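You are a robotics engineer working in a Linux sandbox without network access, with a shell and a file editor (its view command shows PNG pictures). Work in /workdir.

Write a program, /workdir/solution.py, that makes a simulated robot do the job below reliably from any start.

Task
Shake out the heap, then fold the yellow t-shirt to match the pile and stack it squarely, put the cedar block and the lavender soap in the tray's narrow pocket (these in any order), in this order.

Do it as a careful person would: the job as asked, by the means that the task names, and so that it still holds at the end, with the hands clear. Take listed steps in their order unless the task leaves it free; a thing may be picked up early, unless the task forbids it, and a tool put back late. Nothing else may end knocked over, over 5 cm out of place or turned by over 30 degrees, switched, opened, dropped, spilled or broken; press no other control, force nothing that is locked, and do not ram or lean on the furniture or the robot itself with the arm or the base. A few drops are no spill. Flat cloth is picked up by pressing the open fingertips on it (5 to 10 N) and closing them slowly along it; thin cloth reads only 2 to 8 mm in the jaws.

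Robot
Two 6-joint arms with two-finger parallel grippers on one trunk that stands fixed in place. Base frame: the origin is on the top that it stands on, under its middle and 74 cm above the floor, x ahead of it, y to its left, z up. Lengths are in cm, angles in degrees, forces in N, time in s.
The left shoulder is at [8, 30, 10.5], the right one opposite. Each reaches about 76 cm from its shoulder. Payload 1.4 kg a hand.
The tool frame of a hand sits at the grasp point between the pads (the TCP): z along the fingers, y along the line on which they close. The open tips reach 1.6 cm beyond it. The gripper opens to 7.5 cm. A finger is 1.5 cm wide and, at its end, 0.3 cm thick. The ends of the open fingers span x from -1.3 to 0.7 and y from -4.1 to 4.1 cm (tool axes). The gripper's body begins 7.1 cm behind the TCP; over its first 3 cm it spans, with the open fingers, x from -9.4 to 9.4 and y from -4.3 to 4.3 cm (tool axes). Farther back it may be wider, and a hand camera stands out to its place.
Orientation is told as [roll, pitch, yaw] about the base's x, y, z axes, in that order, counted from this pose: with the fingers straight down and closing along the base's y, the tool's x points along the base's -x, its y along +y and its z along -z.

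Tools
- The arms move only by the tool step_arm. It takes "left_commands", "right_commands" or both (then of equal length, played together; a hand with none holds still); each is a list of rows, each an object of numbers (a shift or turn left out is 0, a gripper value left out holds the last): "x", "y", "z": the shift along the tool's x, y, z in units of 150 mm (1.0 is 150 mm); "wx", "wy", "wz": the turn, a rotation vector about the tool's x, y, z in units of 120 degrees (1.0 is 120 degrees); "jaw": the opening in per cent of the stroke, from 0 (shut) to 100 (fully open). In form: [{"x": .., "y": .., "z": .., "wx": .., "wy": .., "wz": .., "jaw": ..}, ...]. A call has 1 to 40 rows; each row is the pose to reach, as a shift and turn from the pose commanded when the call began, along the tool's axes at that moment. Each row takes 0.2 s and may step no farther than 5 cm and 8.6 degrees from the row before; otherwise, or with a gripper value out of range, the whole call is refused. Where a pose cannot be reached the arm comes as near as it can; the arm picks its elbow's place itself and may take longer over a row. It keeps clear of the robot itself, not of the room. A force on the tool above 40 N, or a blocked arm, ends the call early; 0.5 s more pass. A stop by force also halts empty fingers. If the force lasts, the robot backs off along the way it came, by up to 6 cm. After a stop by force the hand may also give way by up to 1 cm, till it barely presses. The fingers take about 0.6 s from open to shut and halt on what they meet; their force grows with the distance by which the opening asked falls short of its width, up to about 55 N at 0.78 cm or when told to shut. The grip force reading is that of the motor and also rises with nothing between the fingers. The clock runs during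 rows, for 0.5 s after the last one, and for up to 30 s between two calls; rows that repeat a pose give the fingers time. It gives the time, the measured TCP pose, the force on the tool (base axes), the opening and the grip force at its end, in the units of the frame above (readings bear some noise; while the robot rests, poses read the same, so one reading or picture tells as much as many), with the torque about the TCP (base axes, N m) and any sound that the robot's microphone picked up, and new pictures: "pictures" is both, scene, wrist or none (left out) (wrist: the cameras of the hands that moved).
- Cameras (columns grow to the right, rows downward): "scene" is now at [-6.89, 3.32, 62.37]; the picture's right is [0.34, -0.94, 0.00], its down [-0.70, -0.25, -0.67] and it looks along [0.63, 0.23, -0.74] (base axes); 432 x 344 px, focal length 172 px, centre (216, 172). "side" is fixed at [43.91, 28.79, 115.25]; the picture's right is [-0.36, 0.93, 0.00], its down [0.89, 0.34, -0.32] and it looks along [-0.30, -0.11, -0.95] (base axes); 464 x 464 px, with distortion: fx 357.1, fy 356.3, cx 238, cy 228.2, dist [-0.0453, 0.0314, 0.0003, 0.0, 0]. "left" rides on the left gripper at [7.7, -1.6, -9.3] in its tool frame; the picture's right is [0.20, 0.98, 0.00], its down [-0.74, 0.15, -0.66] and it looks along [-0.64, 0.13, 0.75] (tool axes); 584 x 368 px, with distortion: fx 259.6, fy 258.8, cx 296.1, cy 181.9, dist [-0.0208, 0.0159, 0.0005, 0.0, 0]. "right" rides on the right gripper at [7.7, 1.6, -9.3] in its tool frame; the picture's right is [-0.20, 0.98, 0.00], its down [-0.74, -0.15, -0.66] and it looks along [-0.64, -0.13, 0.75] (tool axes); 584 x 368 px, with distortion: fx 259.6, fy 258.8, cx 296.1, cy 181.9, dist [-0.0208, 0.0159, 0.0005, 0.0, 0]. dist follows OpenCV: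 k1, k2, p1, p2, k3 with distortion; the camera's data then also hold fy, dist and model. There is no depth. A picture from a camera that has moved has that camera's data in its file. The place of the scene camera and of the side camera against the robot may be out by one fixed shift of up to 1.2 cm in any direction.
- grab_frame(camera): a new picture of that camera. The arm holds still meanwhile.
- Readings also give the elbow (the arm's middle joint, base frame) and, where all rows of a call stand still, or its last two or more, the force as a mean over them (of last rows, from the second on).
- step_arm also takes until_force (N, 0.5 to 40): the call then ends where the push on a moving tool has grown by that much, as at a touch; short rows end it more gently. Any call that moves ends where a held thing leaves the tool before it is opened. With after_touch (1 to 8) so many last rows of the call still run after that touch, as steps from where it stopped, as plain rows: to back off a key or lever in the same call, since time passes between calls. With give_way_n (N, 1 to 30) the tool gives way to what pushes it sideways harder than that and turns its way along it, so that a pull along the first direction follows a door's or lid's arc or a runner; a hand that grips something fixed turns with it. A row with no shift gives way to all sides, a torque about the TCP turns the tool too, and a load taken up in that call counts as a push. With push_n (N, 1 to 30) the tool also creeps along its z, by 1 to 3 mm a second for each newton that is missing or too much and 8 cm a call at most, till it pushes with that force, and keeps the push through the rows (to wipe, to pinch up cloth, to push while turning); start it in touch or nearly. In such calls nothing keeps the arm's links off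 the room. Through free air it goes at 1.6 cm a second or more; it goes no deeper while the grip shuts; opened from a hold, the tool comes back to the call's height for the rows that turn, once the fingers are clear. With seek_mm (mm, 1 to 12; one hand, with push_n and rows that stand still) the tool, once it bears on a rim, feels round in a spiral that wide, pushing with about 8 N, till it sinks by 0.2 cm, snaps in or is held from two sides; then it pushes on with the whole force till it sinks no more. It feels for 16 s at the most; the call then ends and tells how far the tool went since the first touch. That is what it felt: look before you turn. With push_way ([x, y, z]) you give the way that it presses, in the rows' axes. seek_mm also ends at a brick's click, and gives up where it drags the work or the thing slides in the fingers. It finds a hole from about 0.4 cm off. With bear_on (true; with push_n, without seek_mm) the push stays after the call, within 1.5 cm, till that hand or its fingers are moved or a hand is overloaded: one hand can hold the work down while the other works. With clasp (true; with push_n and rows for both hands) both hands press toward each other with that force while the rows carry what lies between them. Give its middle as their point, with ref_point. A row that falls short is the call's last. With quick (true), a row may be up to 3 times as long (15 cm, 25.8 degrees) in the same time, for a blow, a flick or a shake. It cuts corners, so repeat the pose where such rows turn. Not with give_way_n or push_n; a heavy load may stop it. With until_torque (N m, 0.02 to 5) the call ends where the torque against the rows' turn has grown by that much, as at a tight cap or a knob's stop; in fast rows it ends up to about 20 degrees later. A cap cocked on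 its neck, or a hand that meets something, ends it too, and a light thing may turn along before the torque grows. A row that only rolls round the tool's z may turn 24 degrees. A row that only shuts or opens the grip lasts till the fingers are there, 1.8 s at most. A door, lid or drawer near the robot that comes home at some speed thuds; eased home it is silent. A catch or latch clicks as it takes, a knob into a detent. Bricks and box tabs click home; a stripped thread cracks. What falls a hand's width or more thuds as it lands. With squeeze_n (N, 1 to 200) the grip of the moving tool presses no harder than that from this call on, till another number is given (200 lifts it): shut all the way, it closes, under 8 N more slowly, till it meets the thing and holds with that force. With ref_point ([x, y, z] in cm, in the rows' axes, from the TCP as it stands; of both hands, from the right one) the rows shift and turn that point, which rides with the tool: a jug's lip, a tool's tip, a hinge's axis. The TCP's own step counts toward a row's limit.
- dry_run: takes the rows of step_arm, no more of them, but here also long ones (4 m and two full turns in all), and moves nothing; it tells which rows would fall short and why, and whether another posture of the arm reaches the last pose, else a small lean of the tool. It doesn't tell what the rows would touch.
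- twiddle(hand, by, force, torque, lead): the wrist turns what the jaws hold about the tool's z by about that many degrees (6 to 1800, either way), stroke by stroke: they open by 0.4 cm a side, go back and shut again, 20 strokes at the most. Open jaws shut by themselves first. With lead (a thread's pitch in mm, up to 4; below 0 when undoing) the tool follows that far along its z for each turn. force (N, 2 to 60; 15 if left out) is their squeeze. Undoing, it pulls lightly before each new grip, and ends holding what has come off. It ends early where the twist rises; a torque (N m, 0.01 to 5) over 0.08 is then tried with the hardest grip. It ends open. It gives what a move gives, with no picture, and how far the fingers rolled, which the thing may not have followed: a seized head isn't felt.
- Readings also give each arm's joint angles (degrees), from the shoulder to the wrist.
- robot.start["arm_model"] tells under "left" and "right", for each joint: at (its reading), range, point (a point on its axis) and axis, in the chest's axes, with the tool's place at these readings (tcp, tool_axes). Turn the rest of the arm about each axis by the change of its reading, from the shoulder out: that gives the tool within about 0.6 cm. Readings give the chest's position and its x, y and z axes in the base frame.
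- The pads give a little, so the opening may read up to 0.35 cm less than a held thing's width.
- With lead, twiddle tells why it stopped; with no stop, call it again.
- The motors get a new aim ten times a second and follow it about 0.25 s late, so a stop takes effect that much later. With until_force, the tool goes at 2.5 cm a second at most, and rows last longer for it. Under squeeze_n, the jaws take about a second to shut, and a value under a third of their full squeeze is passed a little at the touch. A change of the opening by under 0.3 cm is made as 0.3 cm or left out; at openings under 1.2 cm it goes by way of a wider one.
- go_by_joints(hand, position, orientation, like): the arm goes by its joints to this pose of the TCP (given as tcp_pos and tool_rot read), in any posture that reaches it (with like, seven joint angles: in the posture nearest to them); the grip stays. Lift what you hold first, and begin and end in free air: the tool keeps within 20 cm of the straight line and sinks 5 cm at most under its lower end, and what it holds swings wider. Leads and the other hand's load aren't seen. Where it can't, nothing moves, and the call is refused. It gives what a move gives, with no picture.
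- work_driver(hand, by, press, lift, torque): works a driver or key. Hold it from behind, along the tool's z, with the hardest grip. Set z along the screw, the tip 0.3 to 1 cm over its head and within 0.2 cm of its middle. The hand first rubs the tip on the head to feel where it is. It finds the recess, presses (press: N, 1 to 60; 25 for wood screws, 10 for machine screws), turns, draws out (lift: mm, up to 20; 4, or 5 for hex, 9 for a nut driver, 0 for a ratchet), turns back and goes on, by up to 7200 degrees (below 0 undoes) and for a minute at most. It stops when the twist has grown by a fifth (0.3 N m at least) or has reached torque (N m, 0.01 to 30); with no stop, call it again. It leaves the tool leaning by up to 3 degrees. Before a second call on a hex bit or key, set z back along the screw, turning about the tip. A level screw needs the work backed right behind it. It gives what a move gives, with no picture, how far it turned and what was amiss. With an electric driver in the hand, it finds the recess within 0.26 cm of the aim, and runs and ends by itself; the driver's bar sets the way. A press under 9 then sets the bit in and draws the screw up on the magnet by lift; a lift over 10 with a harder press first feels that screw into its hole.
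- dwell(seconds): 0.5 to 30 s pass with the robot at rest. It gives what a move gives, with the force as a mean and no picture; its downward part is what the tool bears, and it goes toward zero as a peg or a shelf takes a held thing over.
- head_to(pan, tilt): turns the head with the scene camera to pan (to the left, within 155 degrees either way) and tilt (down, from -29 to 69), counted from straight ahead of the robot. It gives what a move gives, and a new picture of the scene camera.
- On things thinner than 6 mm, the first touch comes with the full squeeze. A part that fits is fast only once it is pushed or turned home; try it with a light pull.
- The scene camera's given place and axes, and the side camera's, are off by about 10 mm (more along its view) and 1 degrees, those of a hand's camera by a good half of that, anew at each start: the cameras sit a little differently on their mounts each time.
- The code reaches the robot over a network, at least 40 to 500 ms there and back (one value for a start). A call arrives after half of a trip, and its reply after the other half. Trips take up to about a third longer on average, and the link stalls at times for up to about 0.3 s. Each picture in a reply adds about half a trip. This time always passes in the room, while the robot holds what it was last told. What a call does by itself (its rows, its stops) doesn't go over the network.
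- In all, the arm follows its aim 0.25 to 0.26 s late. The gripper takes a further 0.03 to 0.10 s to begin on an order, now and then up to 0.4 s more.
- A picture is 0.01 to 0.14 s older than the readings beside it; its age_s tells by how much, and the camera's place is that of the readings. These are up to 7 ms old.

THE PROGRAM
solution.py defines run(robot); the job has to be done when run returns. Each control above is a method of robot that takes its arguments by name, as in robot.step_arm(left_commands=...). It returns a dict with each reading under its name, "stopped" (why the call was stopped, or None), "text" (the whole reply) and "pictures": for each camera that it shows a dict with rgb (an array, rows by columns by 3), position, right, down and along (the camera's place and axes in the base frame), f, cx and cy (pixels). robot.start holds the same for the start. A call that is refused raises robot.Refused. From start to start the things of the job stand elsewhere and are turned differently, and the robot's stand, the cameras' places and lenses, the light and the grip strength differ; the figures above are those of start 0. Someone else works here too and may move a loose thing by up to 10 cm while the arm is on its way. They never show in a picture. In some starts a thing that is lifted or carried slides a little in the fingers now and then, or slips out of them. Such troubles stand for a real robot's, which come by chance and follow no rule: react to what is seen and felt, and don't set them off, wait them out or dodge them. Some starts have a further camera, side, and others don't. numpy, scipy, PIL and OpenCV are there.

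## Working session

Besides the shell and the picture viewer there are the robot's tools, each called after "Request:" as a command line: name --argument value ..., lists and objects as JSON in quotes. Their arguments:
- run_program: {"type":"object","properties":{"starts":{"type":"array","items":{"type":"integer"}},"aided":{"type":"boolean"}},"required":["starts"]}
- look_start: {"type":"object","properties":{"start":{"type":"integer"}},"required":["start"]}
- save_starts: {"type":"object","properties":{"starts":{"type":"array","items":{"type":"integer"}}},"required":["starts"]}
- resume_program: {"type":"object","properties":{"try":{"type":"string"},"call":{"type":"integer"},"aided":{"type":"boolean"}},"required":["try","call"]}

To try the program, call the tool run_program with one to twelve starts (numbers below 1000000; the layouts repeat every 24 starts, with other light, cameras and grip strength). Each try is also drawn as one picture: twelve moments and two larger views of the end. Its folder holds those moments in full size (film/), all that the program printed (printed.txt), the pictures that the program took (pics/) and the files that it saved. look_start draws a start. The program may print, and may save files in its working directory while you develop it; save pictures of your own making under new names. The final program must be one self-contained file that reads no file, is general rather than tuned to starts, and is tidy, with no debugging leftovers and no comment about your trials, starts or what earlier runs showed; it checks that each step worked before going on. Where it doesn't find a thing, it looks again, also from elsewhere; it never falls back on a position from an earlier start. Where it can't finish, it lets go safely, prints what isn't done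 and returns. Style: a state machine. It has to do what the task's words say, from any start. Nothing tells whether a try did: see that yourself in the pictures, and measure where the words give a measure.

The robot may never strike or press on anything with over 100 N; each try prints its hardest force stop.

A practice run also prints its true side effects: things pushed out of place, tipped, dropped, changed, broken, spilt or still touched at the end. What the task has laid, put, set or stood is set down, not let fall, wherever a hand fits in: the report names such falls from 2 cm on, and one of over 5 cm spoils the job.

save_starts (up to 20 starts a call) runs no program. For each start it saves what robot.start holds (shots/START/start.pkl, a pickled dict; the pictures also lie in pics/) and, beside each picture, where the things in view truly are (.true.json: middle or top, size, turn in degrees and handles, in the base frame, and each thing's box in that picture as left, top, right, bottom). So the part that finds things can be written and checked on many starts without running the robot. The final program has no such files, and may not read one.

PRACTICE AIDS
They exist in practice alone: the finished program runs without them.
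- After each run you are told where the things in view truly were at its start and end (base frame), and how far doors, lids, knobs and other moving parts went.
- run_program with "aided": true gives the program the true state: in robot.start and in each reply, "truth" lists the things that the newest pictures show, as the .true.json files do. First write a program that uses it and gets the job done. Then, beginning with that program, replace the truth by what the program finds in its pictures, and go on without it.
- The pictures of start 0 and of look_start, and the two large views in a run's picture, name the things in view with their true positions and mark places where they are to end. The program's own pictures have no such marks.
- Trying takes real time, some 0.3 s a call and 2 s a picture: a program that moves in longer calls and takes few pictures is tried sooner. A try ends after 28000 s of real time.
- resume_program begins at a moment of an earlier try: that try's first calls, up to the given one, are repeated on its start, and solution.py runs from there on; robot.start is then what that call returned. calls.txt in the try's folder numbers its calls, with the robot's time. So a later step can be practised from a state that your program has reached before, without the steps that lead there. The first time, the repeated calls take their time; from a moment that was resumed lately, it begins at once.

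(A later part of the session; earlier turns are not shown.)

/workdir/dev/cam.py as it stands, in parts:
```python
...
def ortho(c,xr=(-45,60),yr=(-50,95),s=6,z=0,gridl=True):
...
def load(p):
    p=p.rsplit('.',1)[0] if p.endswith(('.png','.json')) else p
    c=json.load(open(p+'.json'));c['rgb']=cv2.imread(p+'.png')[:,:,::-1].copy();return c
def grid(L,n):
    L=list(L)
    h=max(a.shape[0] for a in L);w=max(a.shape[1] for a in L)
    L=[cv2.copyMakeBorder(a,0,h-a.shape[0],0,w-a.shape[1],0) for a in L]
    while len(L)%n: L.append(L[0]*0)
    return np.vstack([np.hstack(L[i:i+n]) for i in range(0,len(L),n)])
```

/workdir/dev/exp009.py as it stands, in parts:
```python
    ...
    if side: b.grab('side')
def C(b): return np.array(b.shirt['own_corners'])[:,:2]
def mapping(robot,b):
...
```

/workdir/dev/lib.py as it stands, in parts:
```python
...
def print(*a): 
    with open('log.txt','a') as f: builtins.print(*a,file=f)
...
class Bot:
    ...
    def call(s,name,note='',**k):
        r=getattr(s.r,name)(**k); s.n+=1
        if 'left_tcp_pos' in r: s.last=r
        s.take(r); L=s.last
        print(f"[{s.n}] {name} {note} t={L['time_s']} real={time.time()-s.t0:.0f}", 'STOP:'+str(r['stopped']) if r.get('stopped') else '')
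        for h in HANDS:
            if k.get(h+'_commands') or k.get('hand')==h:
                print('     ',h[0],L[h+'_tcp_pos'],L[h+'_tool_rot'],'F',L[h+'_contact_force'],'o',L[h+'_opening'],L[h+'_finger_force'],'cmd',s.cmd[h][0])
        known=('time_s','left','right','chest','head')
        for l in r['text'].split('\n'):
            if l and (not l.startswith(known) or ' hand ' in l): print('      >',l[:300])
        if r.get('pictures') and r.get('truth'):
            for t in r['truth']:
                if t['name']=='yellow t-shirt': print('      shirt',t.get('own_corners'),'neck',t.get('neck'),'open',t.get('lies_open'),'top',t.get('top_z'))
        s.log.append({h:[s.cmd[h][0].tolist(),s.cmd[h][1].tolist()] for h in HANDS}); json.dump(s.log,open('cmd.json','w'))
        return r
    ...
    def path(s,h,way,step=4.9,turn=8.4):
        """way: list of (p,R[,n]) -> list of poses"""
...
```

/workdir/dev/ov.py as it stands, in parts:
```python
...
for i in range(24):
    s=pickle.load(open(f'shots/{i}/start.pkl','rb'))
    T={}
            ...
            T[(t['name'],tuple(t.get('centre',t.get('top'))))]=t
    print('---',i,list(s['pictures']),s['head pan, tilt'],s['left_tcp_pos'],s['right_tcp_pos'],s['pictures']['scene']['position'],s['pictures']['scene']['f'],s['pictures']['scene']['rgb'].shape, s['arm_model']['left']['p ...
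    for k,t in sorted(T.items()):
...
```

View /workdir/out/a.png

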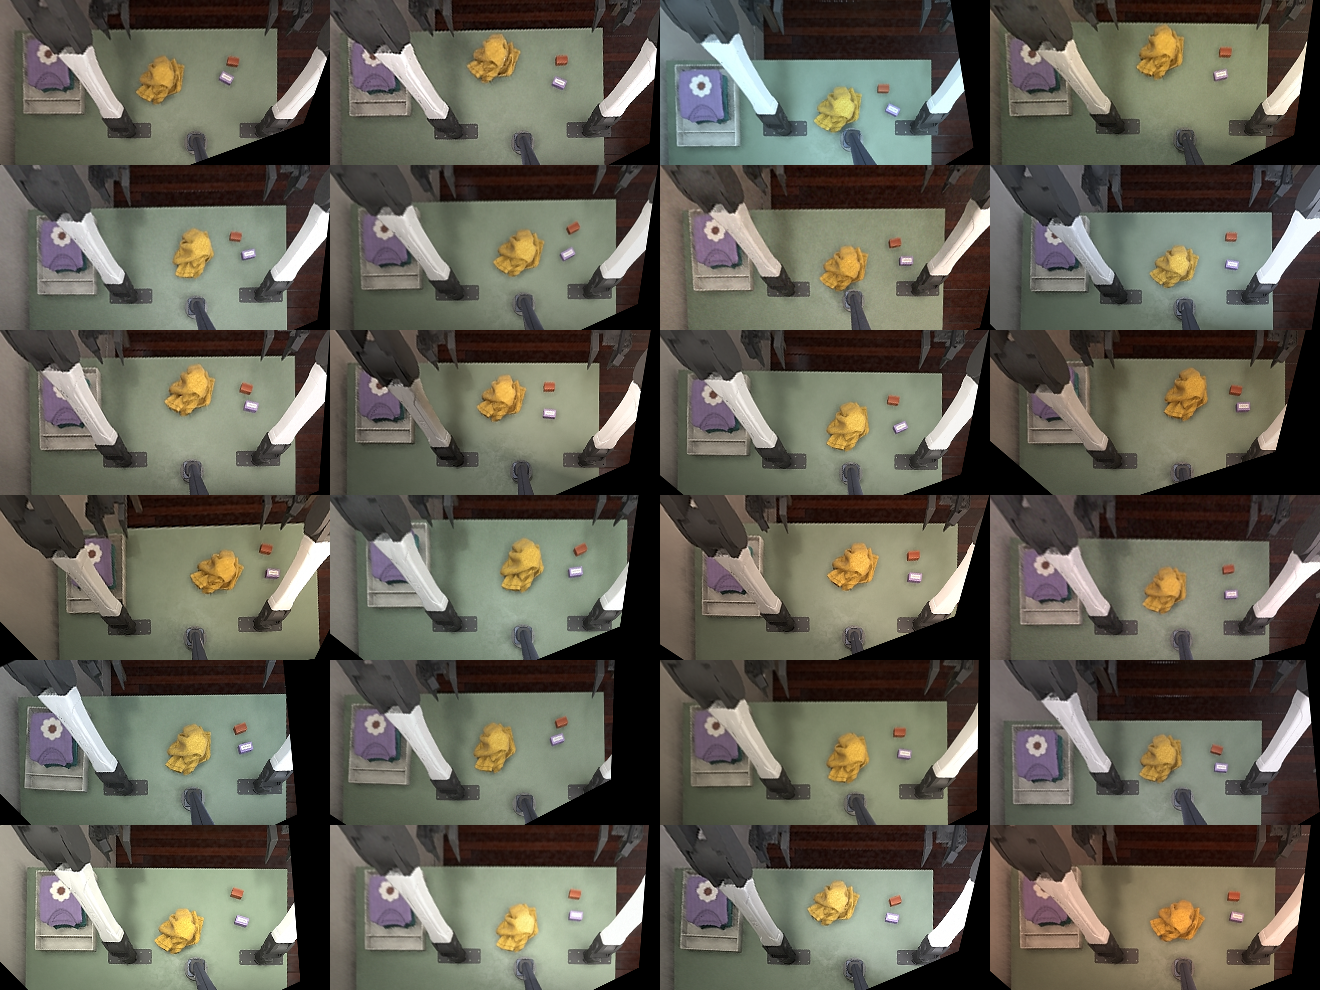

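```bash
mkdir -p /workdir/src; cd /workdir/src; cat > a_head.py <<'E'
"""Shake out and fold the yellow t-shirt, stack it on the pile, then stow the block and the soap.

Lengths are in cm and angles in degrees, in the robot's base frame.
"""
import re

import cv2
import numpy as np
from scipy import ndimage
from scipy.optimize import least_squares
from scipy.spatial.transform import Rotation

HANDS = ("left", "right")
SIDE = {"left": 1, "right": -1}


class Trouble(Exception):
    """A step did not give the result that the next one needs."""


def vec(*values):
    return np.array(values, float)


def unit(v):
    return np.asarray(v, float) / (np.linalg.norm(v) + 1e-9)


def bearing(v):
    return float(np.degrees(np.arctan2(v[1], v[0])))


def heading(angle):
    return vec(np.cos(np.radians(angle)), np.sin(np.radians(angle)))


def left_of(v):
    return vec(-v[1], v[0])


def wrapped(angle, period=360):
    return (angle + period / 2) % period - period / 2
E
cat > b_see.py <<'E'


# ---------------------------------------------------------------- pictures

# Colours as (log red/green, log blue/green), counted from the table's own colour.
TINTS = {"shirt": (0.29, -0.57), "block": (0.58, -0.15), "soap": (0.19, 0.33), "pile": (0.23, 0.38)}
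PLATE_X, PLATE_Y, PLATE_Z = (2.65, 9.35), 20.0, 0.5     # inner ends of the arms' mounting plates


class Picture:
    """A camera picture with its pose; `mount` is a correction (shift, turn) in the camera's axes."""

    def __init__(self, data, mount=np.zeros(6)):
        self.data = data
        axes = np.array([data["right"], data["down"], data["along"]], float).T
        self.position = np.array(data["position"], float) + axes @ mount[:3]
        self.axes = axes @ Rotation.from_rotvec(np.radians(mount[3:])).as_matrix()
        self.matrix = np.array([[data["f"], 0, data["cx"]], [0, data.get("fy", data["f"]), data["cy"]], [0, 0, 1]])
        self.distortion = np.array(data.get("dist") or np.zeros(5), float)

    def pixels(self, points):
        x, y, z = np.moveaxis((np.asarray(points, float) - self.position) @ self.axes, -1, 0)
        z = np.maximum(z, 1e-3)
        x, y = np.clip(x / z, -3, 3), np.clip(y / z, -3, 3)
        k1, k2, p1, p2, k3 = self.distortion
        r = x * x + y * y
        gain = 1 + r * (k1 + r * (k2 + r * k3))
        x, y = x * gain + 2 * p1 * x * y + p2 * (r + 2 * x * x), y * gain + p1 * (r + 2 * y * y) + 2 * p2 * x * y
        return np.stack([x, y], -1) * self.matrix.diagonal()[:2] + self.matrix[:2, 2]

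    def rays(self, pixels):
        flat = cv2.undistortPoints(np.array(pixels, float).reshape(-1, 1, 2), self.matrix, self.distortion)[:, 0]
        return np.c_[flat, np.ones(len(flat))] @ self.axes.T

    def places(self, pixels, z):
        rays = self.rays(pixels)
        return self.position[:2] + rays[:, :2] * ((z - self.position[2]) / rays[:, 2])[:, None]


class Plan:
    """A picture redrawn from above on the level z: rows run along x, columns along y."""

    def __init__(self, picture, xs, ys, z, table_tint=(0, 0), cell=0.25):
        self.origin, self.cell = vec(xs[0], ys[0]), cell
        self.x, self.y = np.meshgrid(np.arange(*xs, cell), np.arange(*ys, cell), indexing="ij")
        u, v = np.moveaxis(picture.pixels(np.dstack([self.x, self.y, 0 * self.x + z])).astype(np.float32), -1, 0)
        rgb = np.asarray(picture.data["rgb"], np.float32)
        self.seen = (u > 1) & (v > 1) & (u < rgb.shape[1] - 2) & (v < rgb.shape[0] - 2)
        self.rgb = cv2.remap(cv2.GaussianBlur(rgb, (0, 0), 0.5), u, v, cv2.INTER_LINEAR, None, cv2.BORDER_REPLICATE)
        red, self.light, blue = np.moveaxis(np.log(self.rgb + 6), -1, 0)
        self.red, self.blue = red - self.light - table_tint[0], blue - self.light - table_tint[1]

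    def points(self, mask):
        return np.c_[self.x[mask], self.y[mask]]

    def sample(self, field, points):
        cells = np.moveaxis((np.asarray(points, float) - self.origin) / self.cell, -1, 0)
        return ndimage.map_coordinates(np.asarray(field, np.float32), cells, order=1, mode="nearest")

    def smooth(self, field, cm):
        return cv2.GaussianBlur(np.asarray(field, np.float32), (0, 0), cm / self.cell)

    def disc(self, radius):
        return cv2.getStructuringElement(cv2.MORPH_ELLIPSE, (2 * round(radius / self.cell) + 1,) * 2)

    def opened(self, mask, radius):
        return cv2.morphologyEx(mask.astype(np.uint8), cv2.MORPH_OPEN, self.disc(radius)) > 0

    def closed(self, mask, radius):
        return cv2.morphologyEx(mask.astype(np.uint8), cv2.MORPH_CLOSE, self.disc(radius)) > 0

    def area(self, mask):
        return mask.sum() * self.cell ** 2

    def blobs(self, mask, least):
        """The connected parts of a mask that are at least so large, largest first."""
        count, labels, stats, _ = cv2.connectedComponentsWithStats(mask.astype(np.uint8))
        order = sorted(range(1, count), key=lambda i: -stats[i, cv2.CC_STAT_AREA])
        return [labels == i for i in order if stats[i, cv2.CC_STAT_AREA] * self.cell ** 2 >= least]

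    def outline(self, mask):
        contours, _ = cv2.findContours(mask.astype(np.uint8), cv2.RETR_EXTERNAL, cv2.CHAIN_APPROX_NONE)
        return max(contours, key=len)[:, 0, ::-1] * self.cell + self.origin

    def coloured(self, name, share=0.5, spread=22):
        """Where the colour lies at least that share of the way from the table's towards the named one."""
        tint = vec(*TINTS[name])
        along = (self.red * tint[0] + self.blue * tint[1]) / (tint @ tint)
        off = wrapped(np.degrees(np.arctan2(self.blue, self.red)) - bearing(tint))
        return self.seen & (along > share) & (np.abs(off) < spread)

    def greenest(self):
        """The table's colour, where it fills a good part of the plan."""
        red, blue = self.smooth(self.red, 0.5)[self.seen], self.smooth(self.blue, 0.5)[self.seen]
        bare = red < np.percentile(red, 20) + 0.05
        return vec(np.median(red[bare]), np.median(blue[bare]))


def fit_line(u, v, keep=0.7):
    """v = a + b u through the points that agree best; gives (a, b) and those points."""
    chosen = np.abs(v - np.median(v)) <= np.quantile(np.abs(v - np.median(v)), keep)
    for _ in range(5):
        b, a = np.polyfit(u[chosen], v[chosen], 1)
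        miss = np.abs(v - a - b * u)
        chosen = miss <= max(np.quantile(miss, keep), 0.15)
    return (a, b), chosen


def plate_end(picture, tint, side):
    """The pixel of the middle of a mounting plate's inner end."""
    plan = Plan(picture, (-5, 17), sorted((side * 12, side * 32)), PLATE_Z, tint, cell=0.1)
    bare = plan.light - 1.5 * np.clip(plan.red + plan.blue, -0.1, 0.35)
    middle, half = vec(np.mean(PLATE_X), side * PLATE_Y), np.ptp(PLATE_X) / 2
    shifts = np.stack(np.meshgrid(*[np.arange(-4.5, 4.5, 0.1)] * 2), -1).reshape(-1, 1, 2)
    end = [(x, 0) for x in np.linspace(0.6 - half, half - 0.6, 12)]
    edges = [(end, (0, -side))] + [([(s * half, side * y) for y in np.linspace(0.6, 4, 8)], (s, 0)) for s in (1, -1)]
    score = 0
    for points, normal in edges:
        at, step = middle + shifts + points, 0.25 * vec(*normal)
        score = score + np.sqrt(np.maximum((plan.sample(bare, at + step) - plan.sample(bare, at - step)).mean(1), 0))
    return picture.pixels(np.r_[middle + shifts[score.argmax(), 0], PLATE_Z])


def table_edges(picture, tint):
    """Pixels on the table's front edge and on its right edge."""
    plan = Plan(picture, (-12, 75), (-75, 30), 0, tint)
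    off = plan.smooth(np.hypot(plan.red, plan.blue), 0.3)
    table = plan.blobs(plan.opened(plan.seen & (off < 0.13), 0.75), 0)[0]
    bare = plan.smooth(plan.light, 0.2)
    edges = []
    for axis, sign in ((0, 1), (1, -1)):
        rim = plan.outline(table)
        rim = rim[sign * rim[:, axis] > np.quantile(sign * rim[:, axis], 0.93) - 2.5]
        _, straight = fit_line(rim[:, 1 - axis], rim[:, axis])
        rim, normal, steps = rim[straight], sign * np.eye(2)[axis], np.arange(-1.2, 1.21, 0.1)
        level = np.exp(plan.sample(bare, rim[:, None] + steps[:, None] * normal))
        drop = np.maximum(-np.diff(level, axis=1), 0) ** 2 + 1e-6
        rim = rim + ((drop @ (steps[1:] - 0.05)) / drop.sum(1))[:, None] * normal
        _, straight = fit_line(rim[:, 1 - axis], rim[:, axis])
        edges.append(picture.pixels(np.c_[rim[straight], np.zeros(straight.sum())]))
    return edges


def calibrate(data):
    """From a view of the table: the head camera's mounting error, the table's colour, front x and right y."""
    picture = Picture(data)
    tint = Plan(picture, (-6, 32), (-19, 19), 0).greenest()
    ends = [plate_end(picture, tint, side) for side in (1, -1)]
    front, right = table_edges(picture, tint)

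    def misses(mount):
        trial = Picture(data, mount)
        plates = trial.places(ends, PLATE_Z) - [(np.mean(PLATE_X), side * PLATE_Y) for side in (1, -1)]
        xs, ys = trial.places(front, 0)[:, 0], trial.places(right, 0)[:, 1]
        return np.r_[plates.ravel() / 0.12, (xs - xs.mean()) / (0.04 * len(xs) ** 0.5),
                     (ys - ys.mean()) / (0.06 * len(ys) ** 0.5), mount / [0.7, 0.7, 1.1, 0.7, 0.7, 0.7]]

    mount = least_squares(misses, np.zeros(6)).x
    picture = Picture(data, mount)
    return mount, tint, picture.places(front, 0)[:, 0].mean(), picture.places(right, 0)[:, 1].mean()
E
cat > ../dev/t_cal.py <<'E'
import sys,glob,json,time; sys.path.insert(0,'/workdir/dev')
from cam import load
exec(open('/workdir/src/a_head.py').read()+open('/workdir/src/b_see.py').read())
np.set_printoptions(precision=2,suppress=True,linewidth=200)
E=[]
for d in sorted(glob.glob('/workdir/runs/009*')):
    f=d+'/pics/003_scene.png'; c=load(f); i=int(d.split('start')[-1])%24
    T={t['name']:t for t in json.load(open(f'/workdir/shots/{i}/pics/000_side.true.json'))['things']}
    t0=time.time(); m,tint,fx,ry=calibrate(c); t0=time.time()-t0
    p=Plan(Picture(c,m),(5,fx),(ry,20),1.0,tint); e=[]
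    for n,k in(('block','cedar block'),('soap','lavender soap')):
        b=p.blobs(p.closed(p.coloured(n),1.2),4)[0]; e+=list(np.array(cv2.minAreaRect(p.points(b).astype(np.float32))[0])-T[k]['centre'][:2])
    E.append(np.r_[fx,ry,e]); print(d[-8:],m,E[-1],round(t0,2))
print(np.mean(E,0),np.std(E,0))
E
python3 ../dev/t_cal.py
```

```text
start109 [ 2.03 -2.05  1.85 -1.43 -0.79 -0.67] [ 49.92 -48.68 -12.28 -21.06  -0.23   0.89] 0.19
_start13 [ 2.48 -2.01  2.31 -3.29 -1.81 -0.04] [ 49.98 -53.13 -10.65 -23.25  -0.23   0.95] 0.14
start133 [-0.03  0.28 -2.38  1.02 -0.58  0.64] [ 52.21 -52.35 -11.77 -23.85   0.26  -0.04] 0.14
start157 [ 0.37 -0.9  -1.28  0.16  0.46 -0.16] [ 52.29 -46.85   0.38  -0.02   0.31  -0.1 ] 0.11
start181 [-0.27  0.66 -1.14 -1.15 -0.13  0.39] [ 52.31 -46.91   0.3   -0.06   0.4   -0.09] 0.12
start205 [ 5.33 -6.6   5.27 -7.34 -5.77 -0.91] [ 46.32 -57.98  -4.17 -22.98  -1.31   2.67] 0.13
start229 [-0.08  0.02 -0.38  0.96 -0.2   0.45] [ 52.78 -54.23  -2.15 -25.11   0.36  -0.36] 0.11
start253 [ 2.43 -3.5   0.25 -4.16 -2.25 -0.9 ] [ 48.88 -61.3   -3.16 -26.81  -0.58   1.17] 0.1
start277 [-0.02 -0.16 -0.7  -0.44 -0.04  0.51] [ 52.42 -46.8    0.48   0.07   0.39  -0.12] 0.09
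_start37 [-0.13 -0.37 -2.73  0.18 -0.52 -0.12] [ 51.9  -46.83   0.03   0.07   0.03  -0.09] 0.12
_start61 [ 0.07 -0.49 -0.76  0.47 -0.13 -0.47] [ 51.98 -46.8    0.2    0.     0.23  -0.12] 0.11
_start85 [ 0.53 -0.03 -1.45 -1.46  0.09 -0.63] [ 52.53 -46.79  14.35  19.33   0.4   -0.12] 0.12
[ 51.13 -50.72  -2.37 -10.31   0.     0.39] [ 1.88  4.83  6.91 14.52  0.5   0.85]
```

```bash
cd /workdir/src; python3 - <<'E'
s=open('b_see.py').read()
a=s.index('def table_edges'); b=s.index('def calibrate')
s=s[:a]+'''def table_edge(picture, tint, axis, sign, span):
    """Pixels on a straight edge of the table: the front one (axis 0, sign 1) or the right one (1, -1)."""
    plan = Plan(picture, (-16, 76), (-76, 34), 0, tint)
    table = np.hypot(plan.smooth(plan.red, 0.4), plan.smooth(plan.blue, 0.4)) < 0.13
    normal, along = sign * np.eye(2)[axis], np.arange(*span, 0.5)
    lines = np.stack(np.meshgrid(np.arange(28, 70, 0.25), np.arange(-0.07, 0.071, 0.01)), -1).reshape(-1, 2)
    rims = (lines[:, :1] + lines[:, 1:] * along)[..., None] * normal + along[:, None] * np.eye(2)[1 - axis]
    drops = plan.sample(plan.light, rims - 0.7 * normal) - plan.sample(plan.light, rims + 0.7 * normal)
    drops = np.clip(drops, 0, 0.8) * plan.sample(table & plan.seen, rims - 1.5 * normal)
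    best = drops.sum(1).argmax()
    rim, steps = rims[best][drops[best] > 0.5 * drops[best].max()], np.arange(-1.2, 1.21, 0.1)
    falls = np.maximum(-np.diff(plan.sample(np.exp(plan.light), rim[:, None] + steps[:, None] * normal)), 0) ** 2
    rim = rim + (falls @ (steps[1:] - 0.05) / (falls.sum(1) + 1e-6))[:, None] * normal
    rim = rim[fit_line(rim[:, 1 - axis], rim[:, axis])[1]]
    return picture.pixels(np.c_[rim, np.zeros(len(rim))])


'''+s[b:]
s=s.replace("front, right = table_edges(picture, tint)","front, right = table_edge(picture, tint, 0, 1, (-34, 30)), table_edge(picture, tint, 1, -1, (-12, 48))")
open('b_see.py','w').write(s)
E
sed -i "s/p=Plan(Picture(c,m),(5,fx),(ry,20),1.0,tint)/p=Plan(Picture(c,m),(11,fx),(ry+1,20),1.0,tint)/; s/p.closed(p.coloured(n),1.2),4/p.closed(p.coloured(n,spread=14)\&(p.light>np.median(p.light)-.8),1.2),4/" ../dev/t_cal.py; python3 ../dev/t_cal.py
```

```text
start109 [ 0.09  0.02  0.34  0.9   1.12 -0.48] [ 52.14 -47.     0.4   -0.35   0.36  -0.2 ] 0.32
_start13 [ 0.62  0.31  0.63 -0.67  0.08  0.28] [ 52.47 -47.     0.45  -0.08   0.4   -0.18] 0.29
start133 [-0.3  -0.27 -2.34  0.55 -0.36  0.59] [ 51.97 -46.87   0.15   0.03   0.24  -0.06] 0.34
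start157 [ 0.38 -0.9  -1.28  0.16  0.45 -0.16] [ 52.31 -46.87   0.35   0.     0.3   -0.11] 0.33
start181 [-0.12  0.64 -1.14 -1.17 -0.24  0.47] [ 52.35 -46.87   0.3   -0.02   0.25  -0.14] 0.35
start205 [ 0.02 -0.58  0.18 -0.25 -0.43 -0.63] [ 52.36 -46.89   0.35  -0.01   0.33  -0.13] 0.32
start229 [ 0.13 -0.88 -0.07  0.07 -0.4   0.42] [ 52.13 -47.06   0.25  -0.11   0.2   -0.2 ] 0.34
start253 [ 0.06  0.24 -1.99 -0.25  0.04 -0.67] [ 52.16 -47.06   0.4   -0.29   0.4   -0.24] 0.34
start277 [-0.12 -0.15 -0.71 -0.42  0.03  0.45] [ 52.44 -46.88   0.45   0.04   0.4   -0.18] 0.34
_start37 [-0.11 -0.37 -2.73  0.18 -0.54 -0.1 ] [ 51.92 -46.85   0.03   0.05   0.05  -0.09] 0.33
_start61 [ 0.2  -0.51 -0.75  0.45 -0.21 -0.4 ] [ 51.98 -46.78   0.15  -0.     0.17  -0.14] 0.33
_start85 [ 0.53 -0.02 -1.46 -1.44  0.09 -0.62] [ 52.57 -46.81   0.45  -0.01   0.4   -0.13] 0.33
[ 52.24 -46.91   0.31  -0.06   0.29  -0.15] [0.21 0.09 0.13 0.12 0.11 0.05]
```

```bash
cd /workdir; sed -i 's/(2.65, 9.35), 20.0, 0.5 /(2.6, 9.3), 20.0, 0.2 /' src/b_see.py; python3 dev/t_cal.py | tail -1
python3 - <<'E'
import sys,glob,json,pickle; sys.path.insert(0,'/workdir/dev')
from cam import *
for i in range(24):
    s=pickle.load(open(f'shots/{i}/start.pkl','rb')); print(i,s['left_tcp_pos'],s['left_tool_rot'],s['right_tcp_pos'],s['right_tool_rot'],list(s['pictures'])) if i<8 else 0
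L=[]
for i in (13,0,2,6,10,12,19,23):
  for cn in('scene','side'):
    c=load(f'shots/{i}/pics/000_{cn}.png'); T={t['name']:t for t in json.load(open(f'shots/{i}/pics/000_{cn}.true.json'))['things']}['yellow t-shirt']
    x,y=T['centre'][:2]; a=ortho(c,(x-15,x+19),(y-17,y+17),9.5,0.5,False)
    for j,p in enumerate(T['own_corners']): cv2.putText(a,str(j),(int((y+17-p[1])*9.5)-4,int((x+19-p[0])*9.5)+4),0,.45,(255,0,0),1)
    cv2.putText(a,f'{i} {x},{y}',(3,14),0,.5,(0,255,255),1); L.append(a)
cv2.imwrite('out/a.png',grid(L,4))
E
```

```text
[ 51.88 -46.71   0.03   0.06   0.07  -0.03] [0.2  0.08 0.12 0.08 0.1  0.04]
0 [39.74, 29.5, 10.72] [-0.5, 0.8, 0.0] [39.68, -29.57, 11.99] [0.4, 1.8, -0.1] ['scene', 'right', 'left', 'side']
1 [39.64, 29.53, 12.04] [-0.5, 1.2, 0.2] [39.66, -29.54, 12.66] [0.3, 1.5, -0.3] ['scene', 'right', 'left', 'side']
2 [39.6, 29.54, 11.32] [-0.3, 1.2, 0.2] [39.58, -29.48, 12.01] [0.6, 2.0, -0.2] ['scene', 'right', 'left', 'side']
3 [39.42, 29.51, 11.58] [-0.5, 1.6, 0.1] [39.72, -29.53, 11.98] [0.4, 1.7, -0.1] ['scene', 'right', 'left', 'side']
4 [39.51, 29.53, 11.32] [-0.5, 1.4, 0.2] [39.78, -29.55, 11.96] [0.3, 1.7, -0.5] ['scene', 'right', 'left', 'side']
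5 [39.55, 29.5, 11.78] [-0.4, 1.3, 0.0] [39.46, -29.56, 12.46] [0.4, 2.0, 0.4] ['scene', 'right', 'left', 'side']
6 [39.56, 29.57, 11.21] [-0.3, 1.2, 0.1] [39.63, -29.54, 11.88] [0.4, 2.1, -0.1] ['scene', 'right', 'left', 'side']
7 [39.29, 29.51, 11.44] [-0.5, 1.9, 0.2] [39.77, -29.54, 11.91] [0.4, 1.7, -0.2] ['scene', 'right', 'left', 'side']
```

View /workdir/out/a.png

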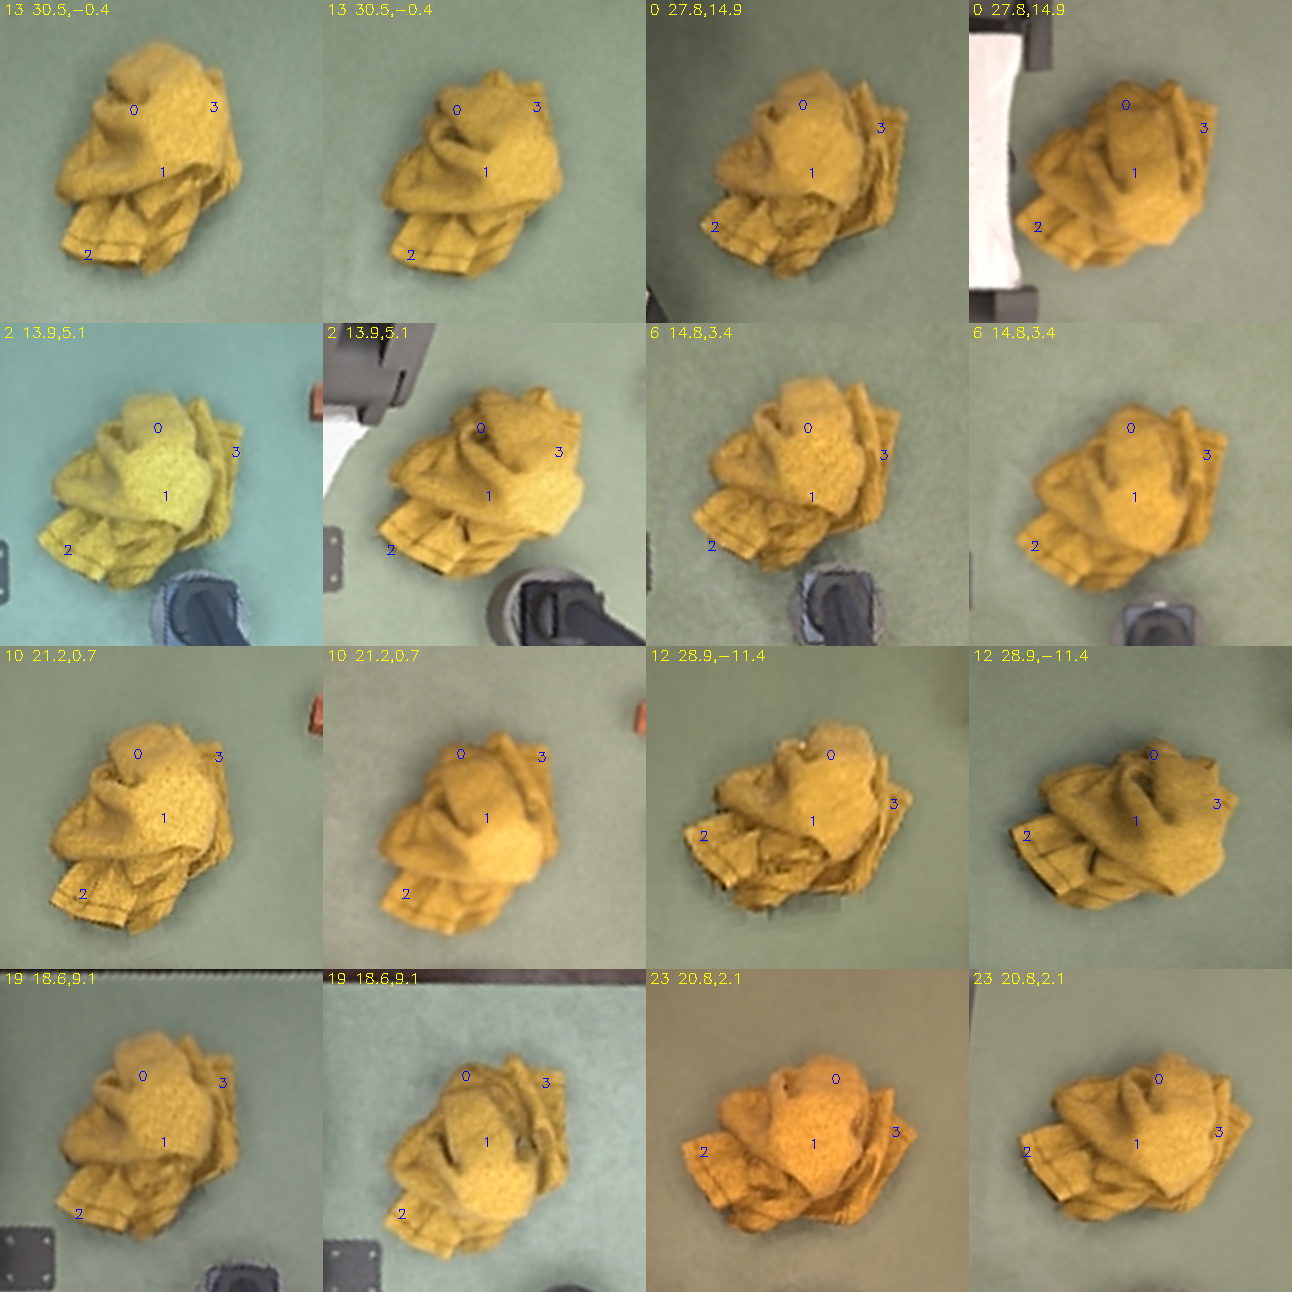

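```bash
cd /workdir; cat > src/c_shape.py <<'E'


# ---------------------------------------------------------------- outlines

def resampled(outline, step=0.25):
    """A closed outline as evenly spaced, lightly smoothed points that run anticlockwise."""
    if cv2.contourArea(outline.astype(np.float32), oriented=True) < 0:
        outline = outline[::-1]
    ring = ndimage.gaussian_filter1d(outline, 1.2, axis=0, mode="wrap")
    ring = np.vstack([ring, ring[:1]])
    run = np.r_[0, np.cumsum(np.linalg.norm(np.diff(ring, axis=0), axis=1))]
    return np.stack([np.interp(np.arange(0, run[-1], step), run, ring[:, i]) for i in (0, 1)], -1)


def corners(ring, arm=2.5, least=35):
    """The outward corners of a resampled outline: (point, outward direction, bend)."""
    n = int(arm / 0.25)
    before, after = ring - np.roll(ring, n, 0), np.roll(ring, -n, 0) - ring
    bend = wrapped(np.degrees(np.arctan2(after[:, 1], after[:, 0]) - np.arctan2(before[:, 1], before[:, 0])))
    peaks = np.flatnonzero((bend == ndimage.maximum_filter1d(bend, n, mode="wrap")) & (bend > least))
    return [(ring[i], unit(unit(before[i]) - unit(after[i])), bend[i]) for i in peaks]


def opposite_tips(ring, eye):
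    """Two sharp corners far apart, left one first. What lies behind a heap counts less: it may be the heap's top."""
    found, middle = corners(ring), ring.mean(0)
    away = unit(middle - eye[:2])

    def merit(a, b):
        behind = sum(max(0, (p - middle) @ away) for p in (a[0], b[0]))
        return np.linalg.norm(a[0] - b[0]) + 0.06 * (min(a[2], 90) + min(b[2], 90)) - 0.35 * behind

    pairs = [(a, b) for a in found for b in found if a[0][1] > b[0][1] + 6]
    if not pairs:
        raise Trouble("the shirt shows no corners to take")
    return max(pairs, key=lambda pair: merit(*pair))
E
cat > dev/t_tip.py <<'E'
import sys,glob,json,time; sys.path.insert(0,'/workdir/dev')
from cam import load,grid
for f in sorted(glob.glob('/workdir/src/[abc]_*.py')): exec(open(f).read())
L=[]
for i in range(24):
    c=load(f'/workdir/shots/{i}/pics/000_scene.png'); T={t['name']:t for t in json.load(open(f'/workdir/shots/{i}/pics/000_side.true.json'))['things']}['yellow t-shirt']
    P=Picture(c); tint=Plan(P,(-6,32),(-19,19),0).greenest(); x,y=T['centre'][:2]
    p=Plan(P,(x-14,x+20),(y-17,y+17),.5,tint); m=p.blobs(p.opened(p.coloured('shirt'),.3),30)[0]; r=resampled(p.outline(m))
    a=cv2.resize(p.rgb[:,:,::-1].astype(np.uint8),None,fx=1.6,fy=1.6); px=lambda q:tuple(((q-p.origin)/p.cell*1.6)[::-1].astype(int).tolist())
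    cv2.polylines(a,[np.array([px(q) for q in r])],1,(0,0,0))
    for q in corners(r): cv2.circle(a,px(q[0]),2,(255,0,0),-1)
    for q in opposite_tips(r,P.position): cv2.circle(a,px(q[0]),6,(0,0,255),1)
    a=a[::-1,::-1].copy(); cv2.putText(a,f'{i} {x},{y}',(3,14),0,.5,(0,255,255),1); L.append(a)
cv2.imwrite('/workdir/out/a.png',grid(L,6))
E
python3 dev/t_tip.py
```

```text
(no output)
```

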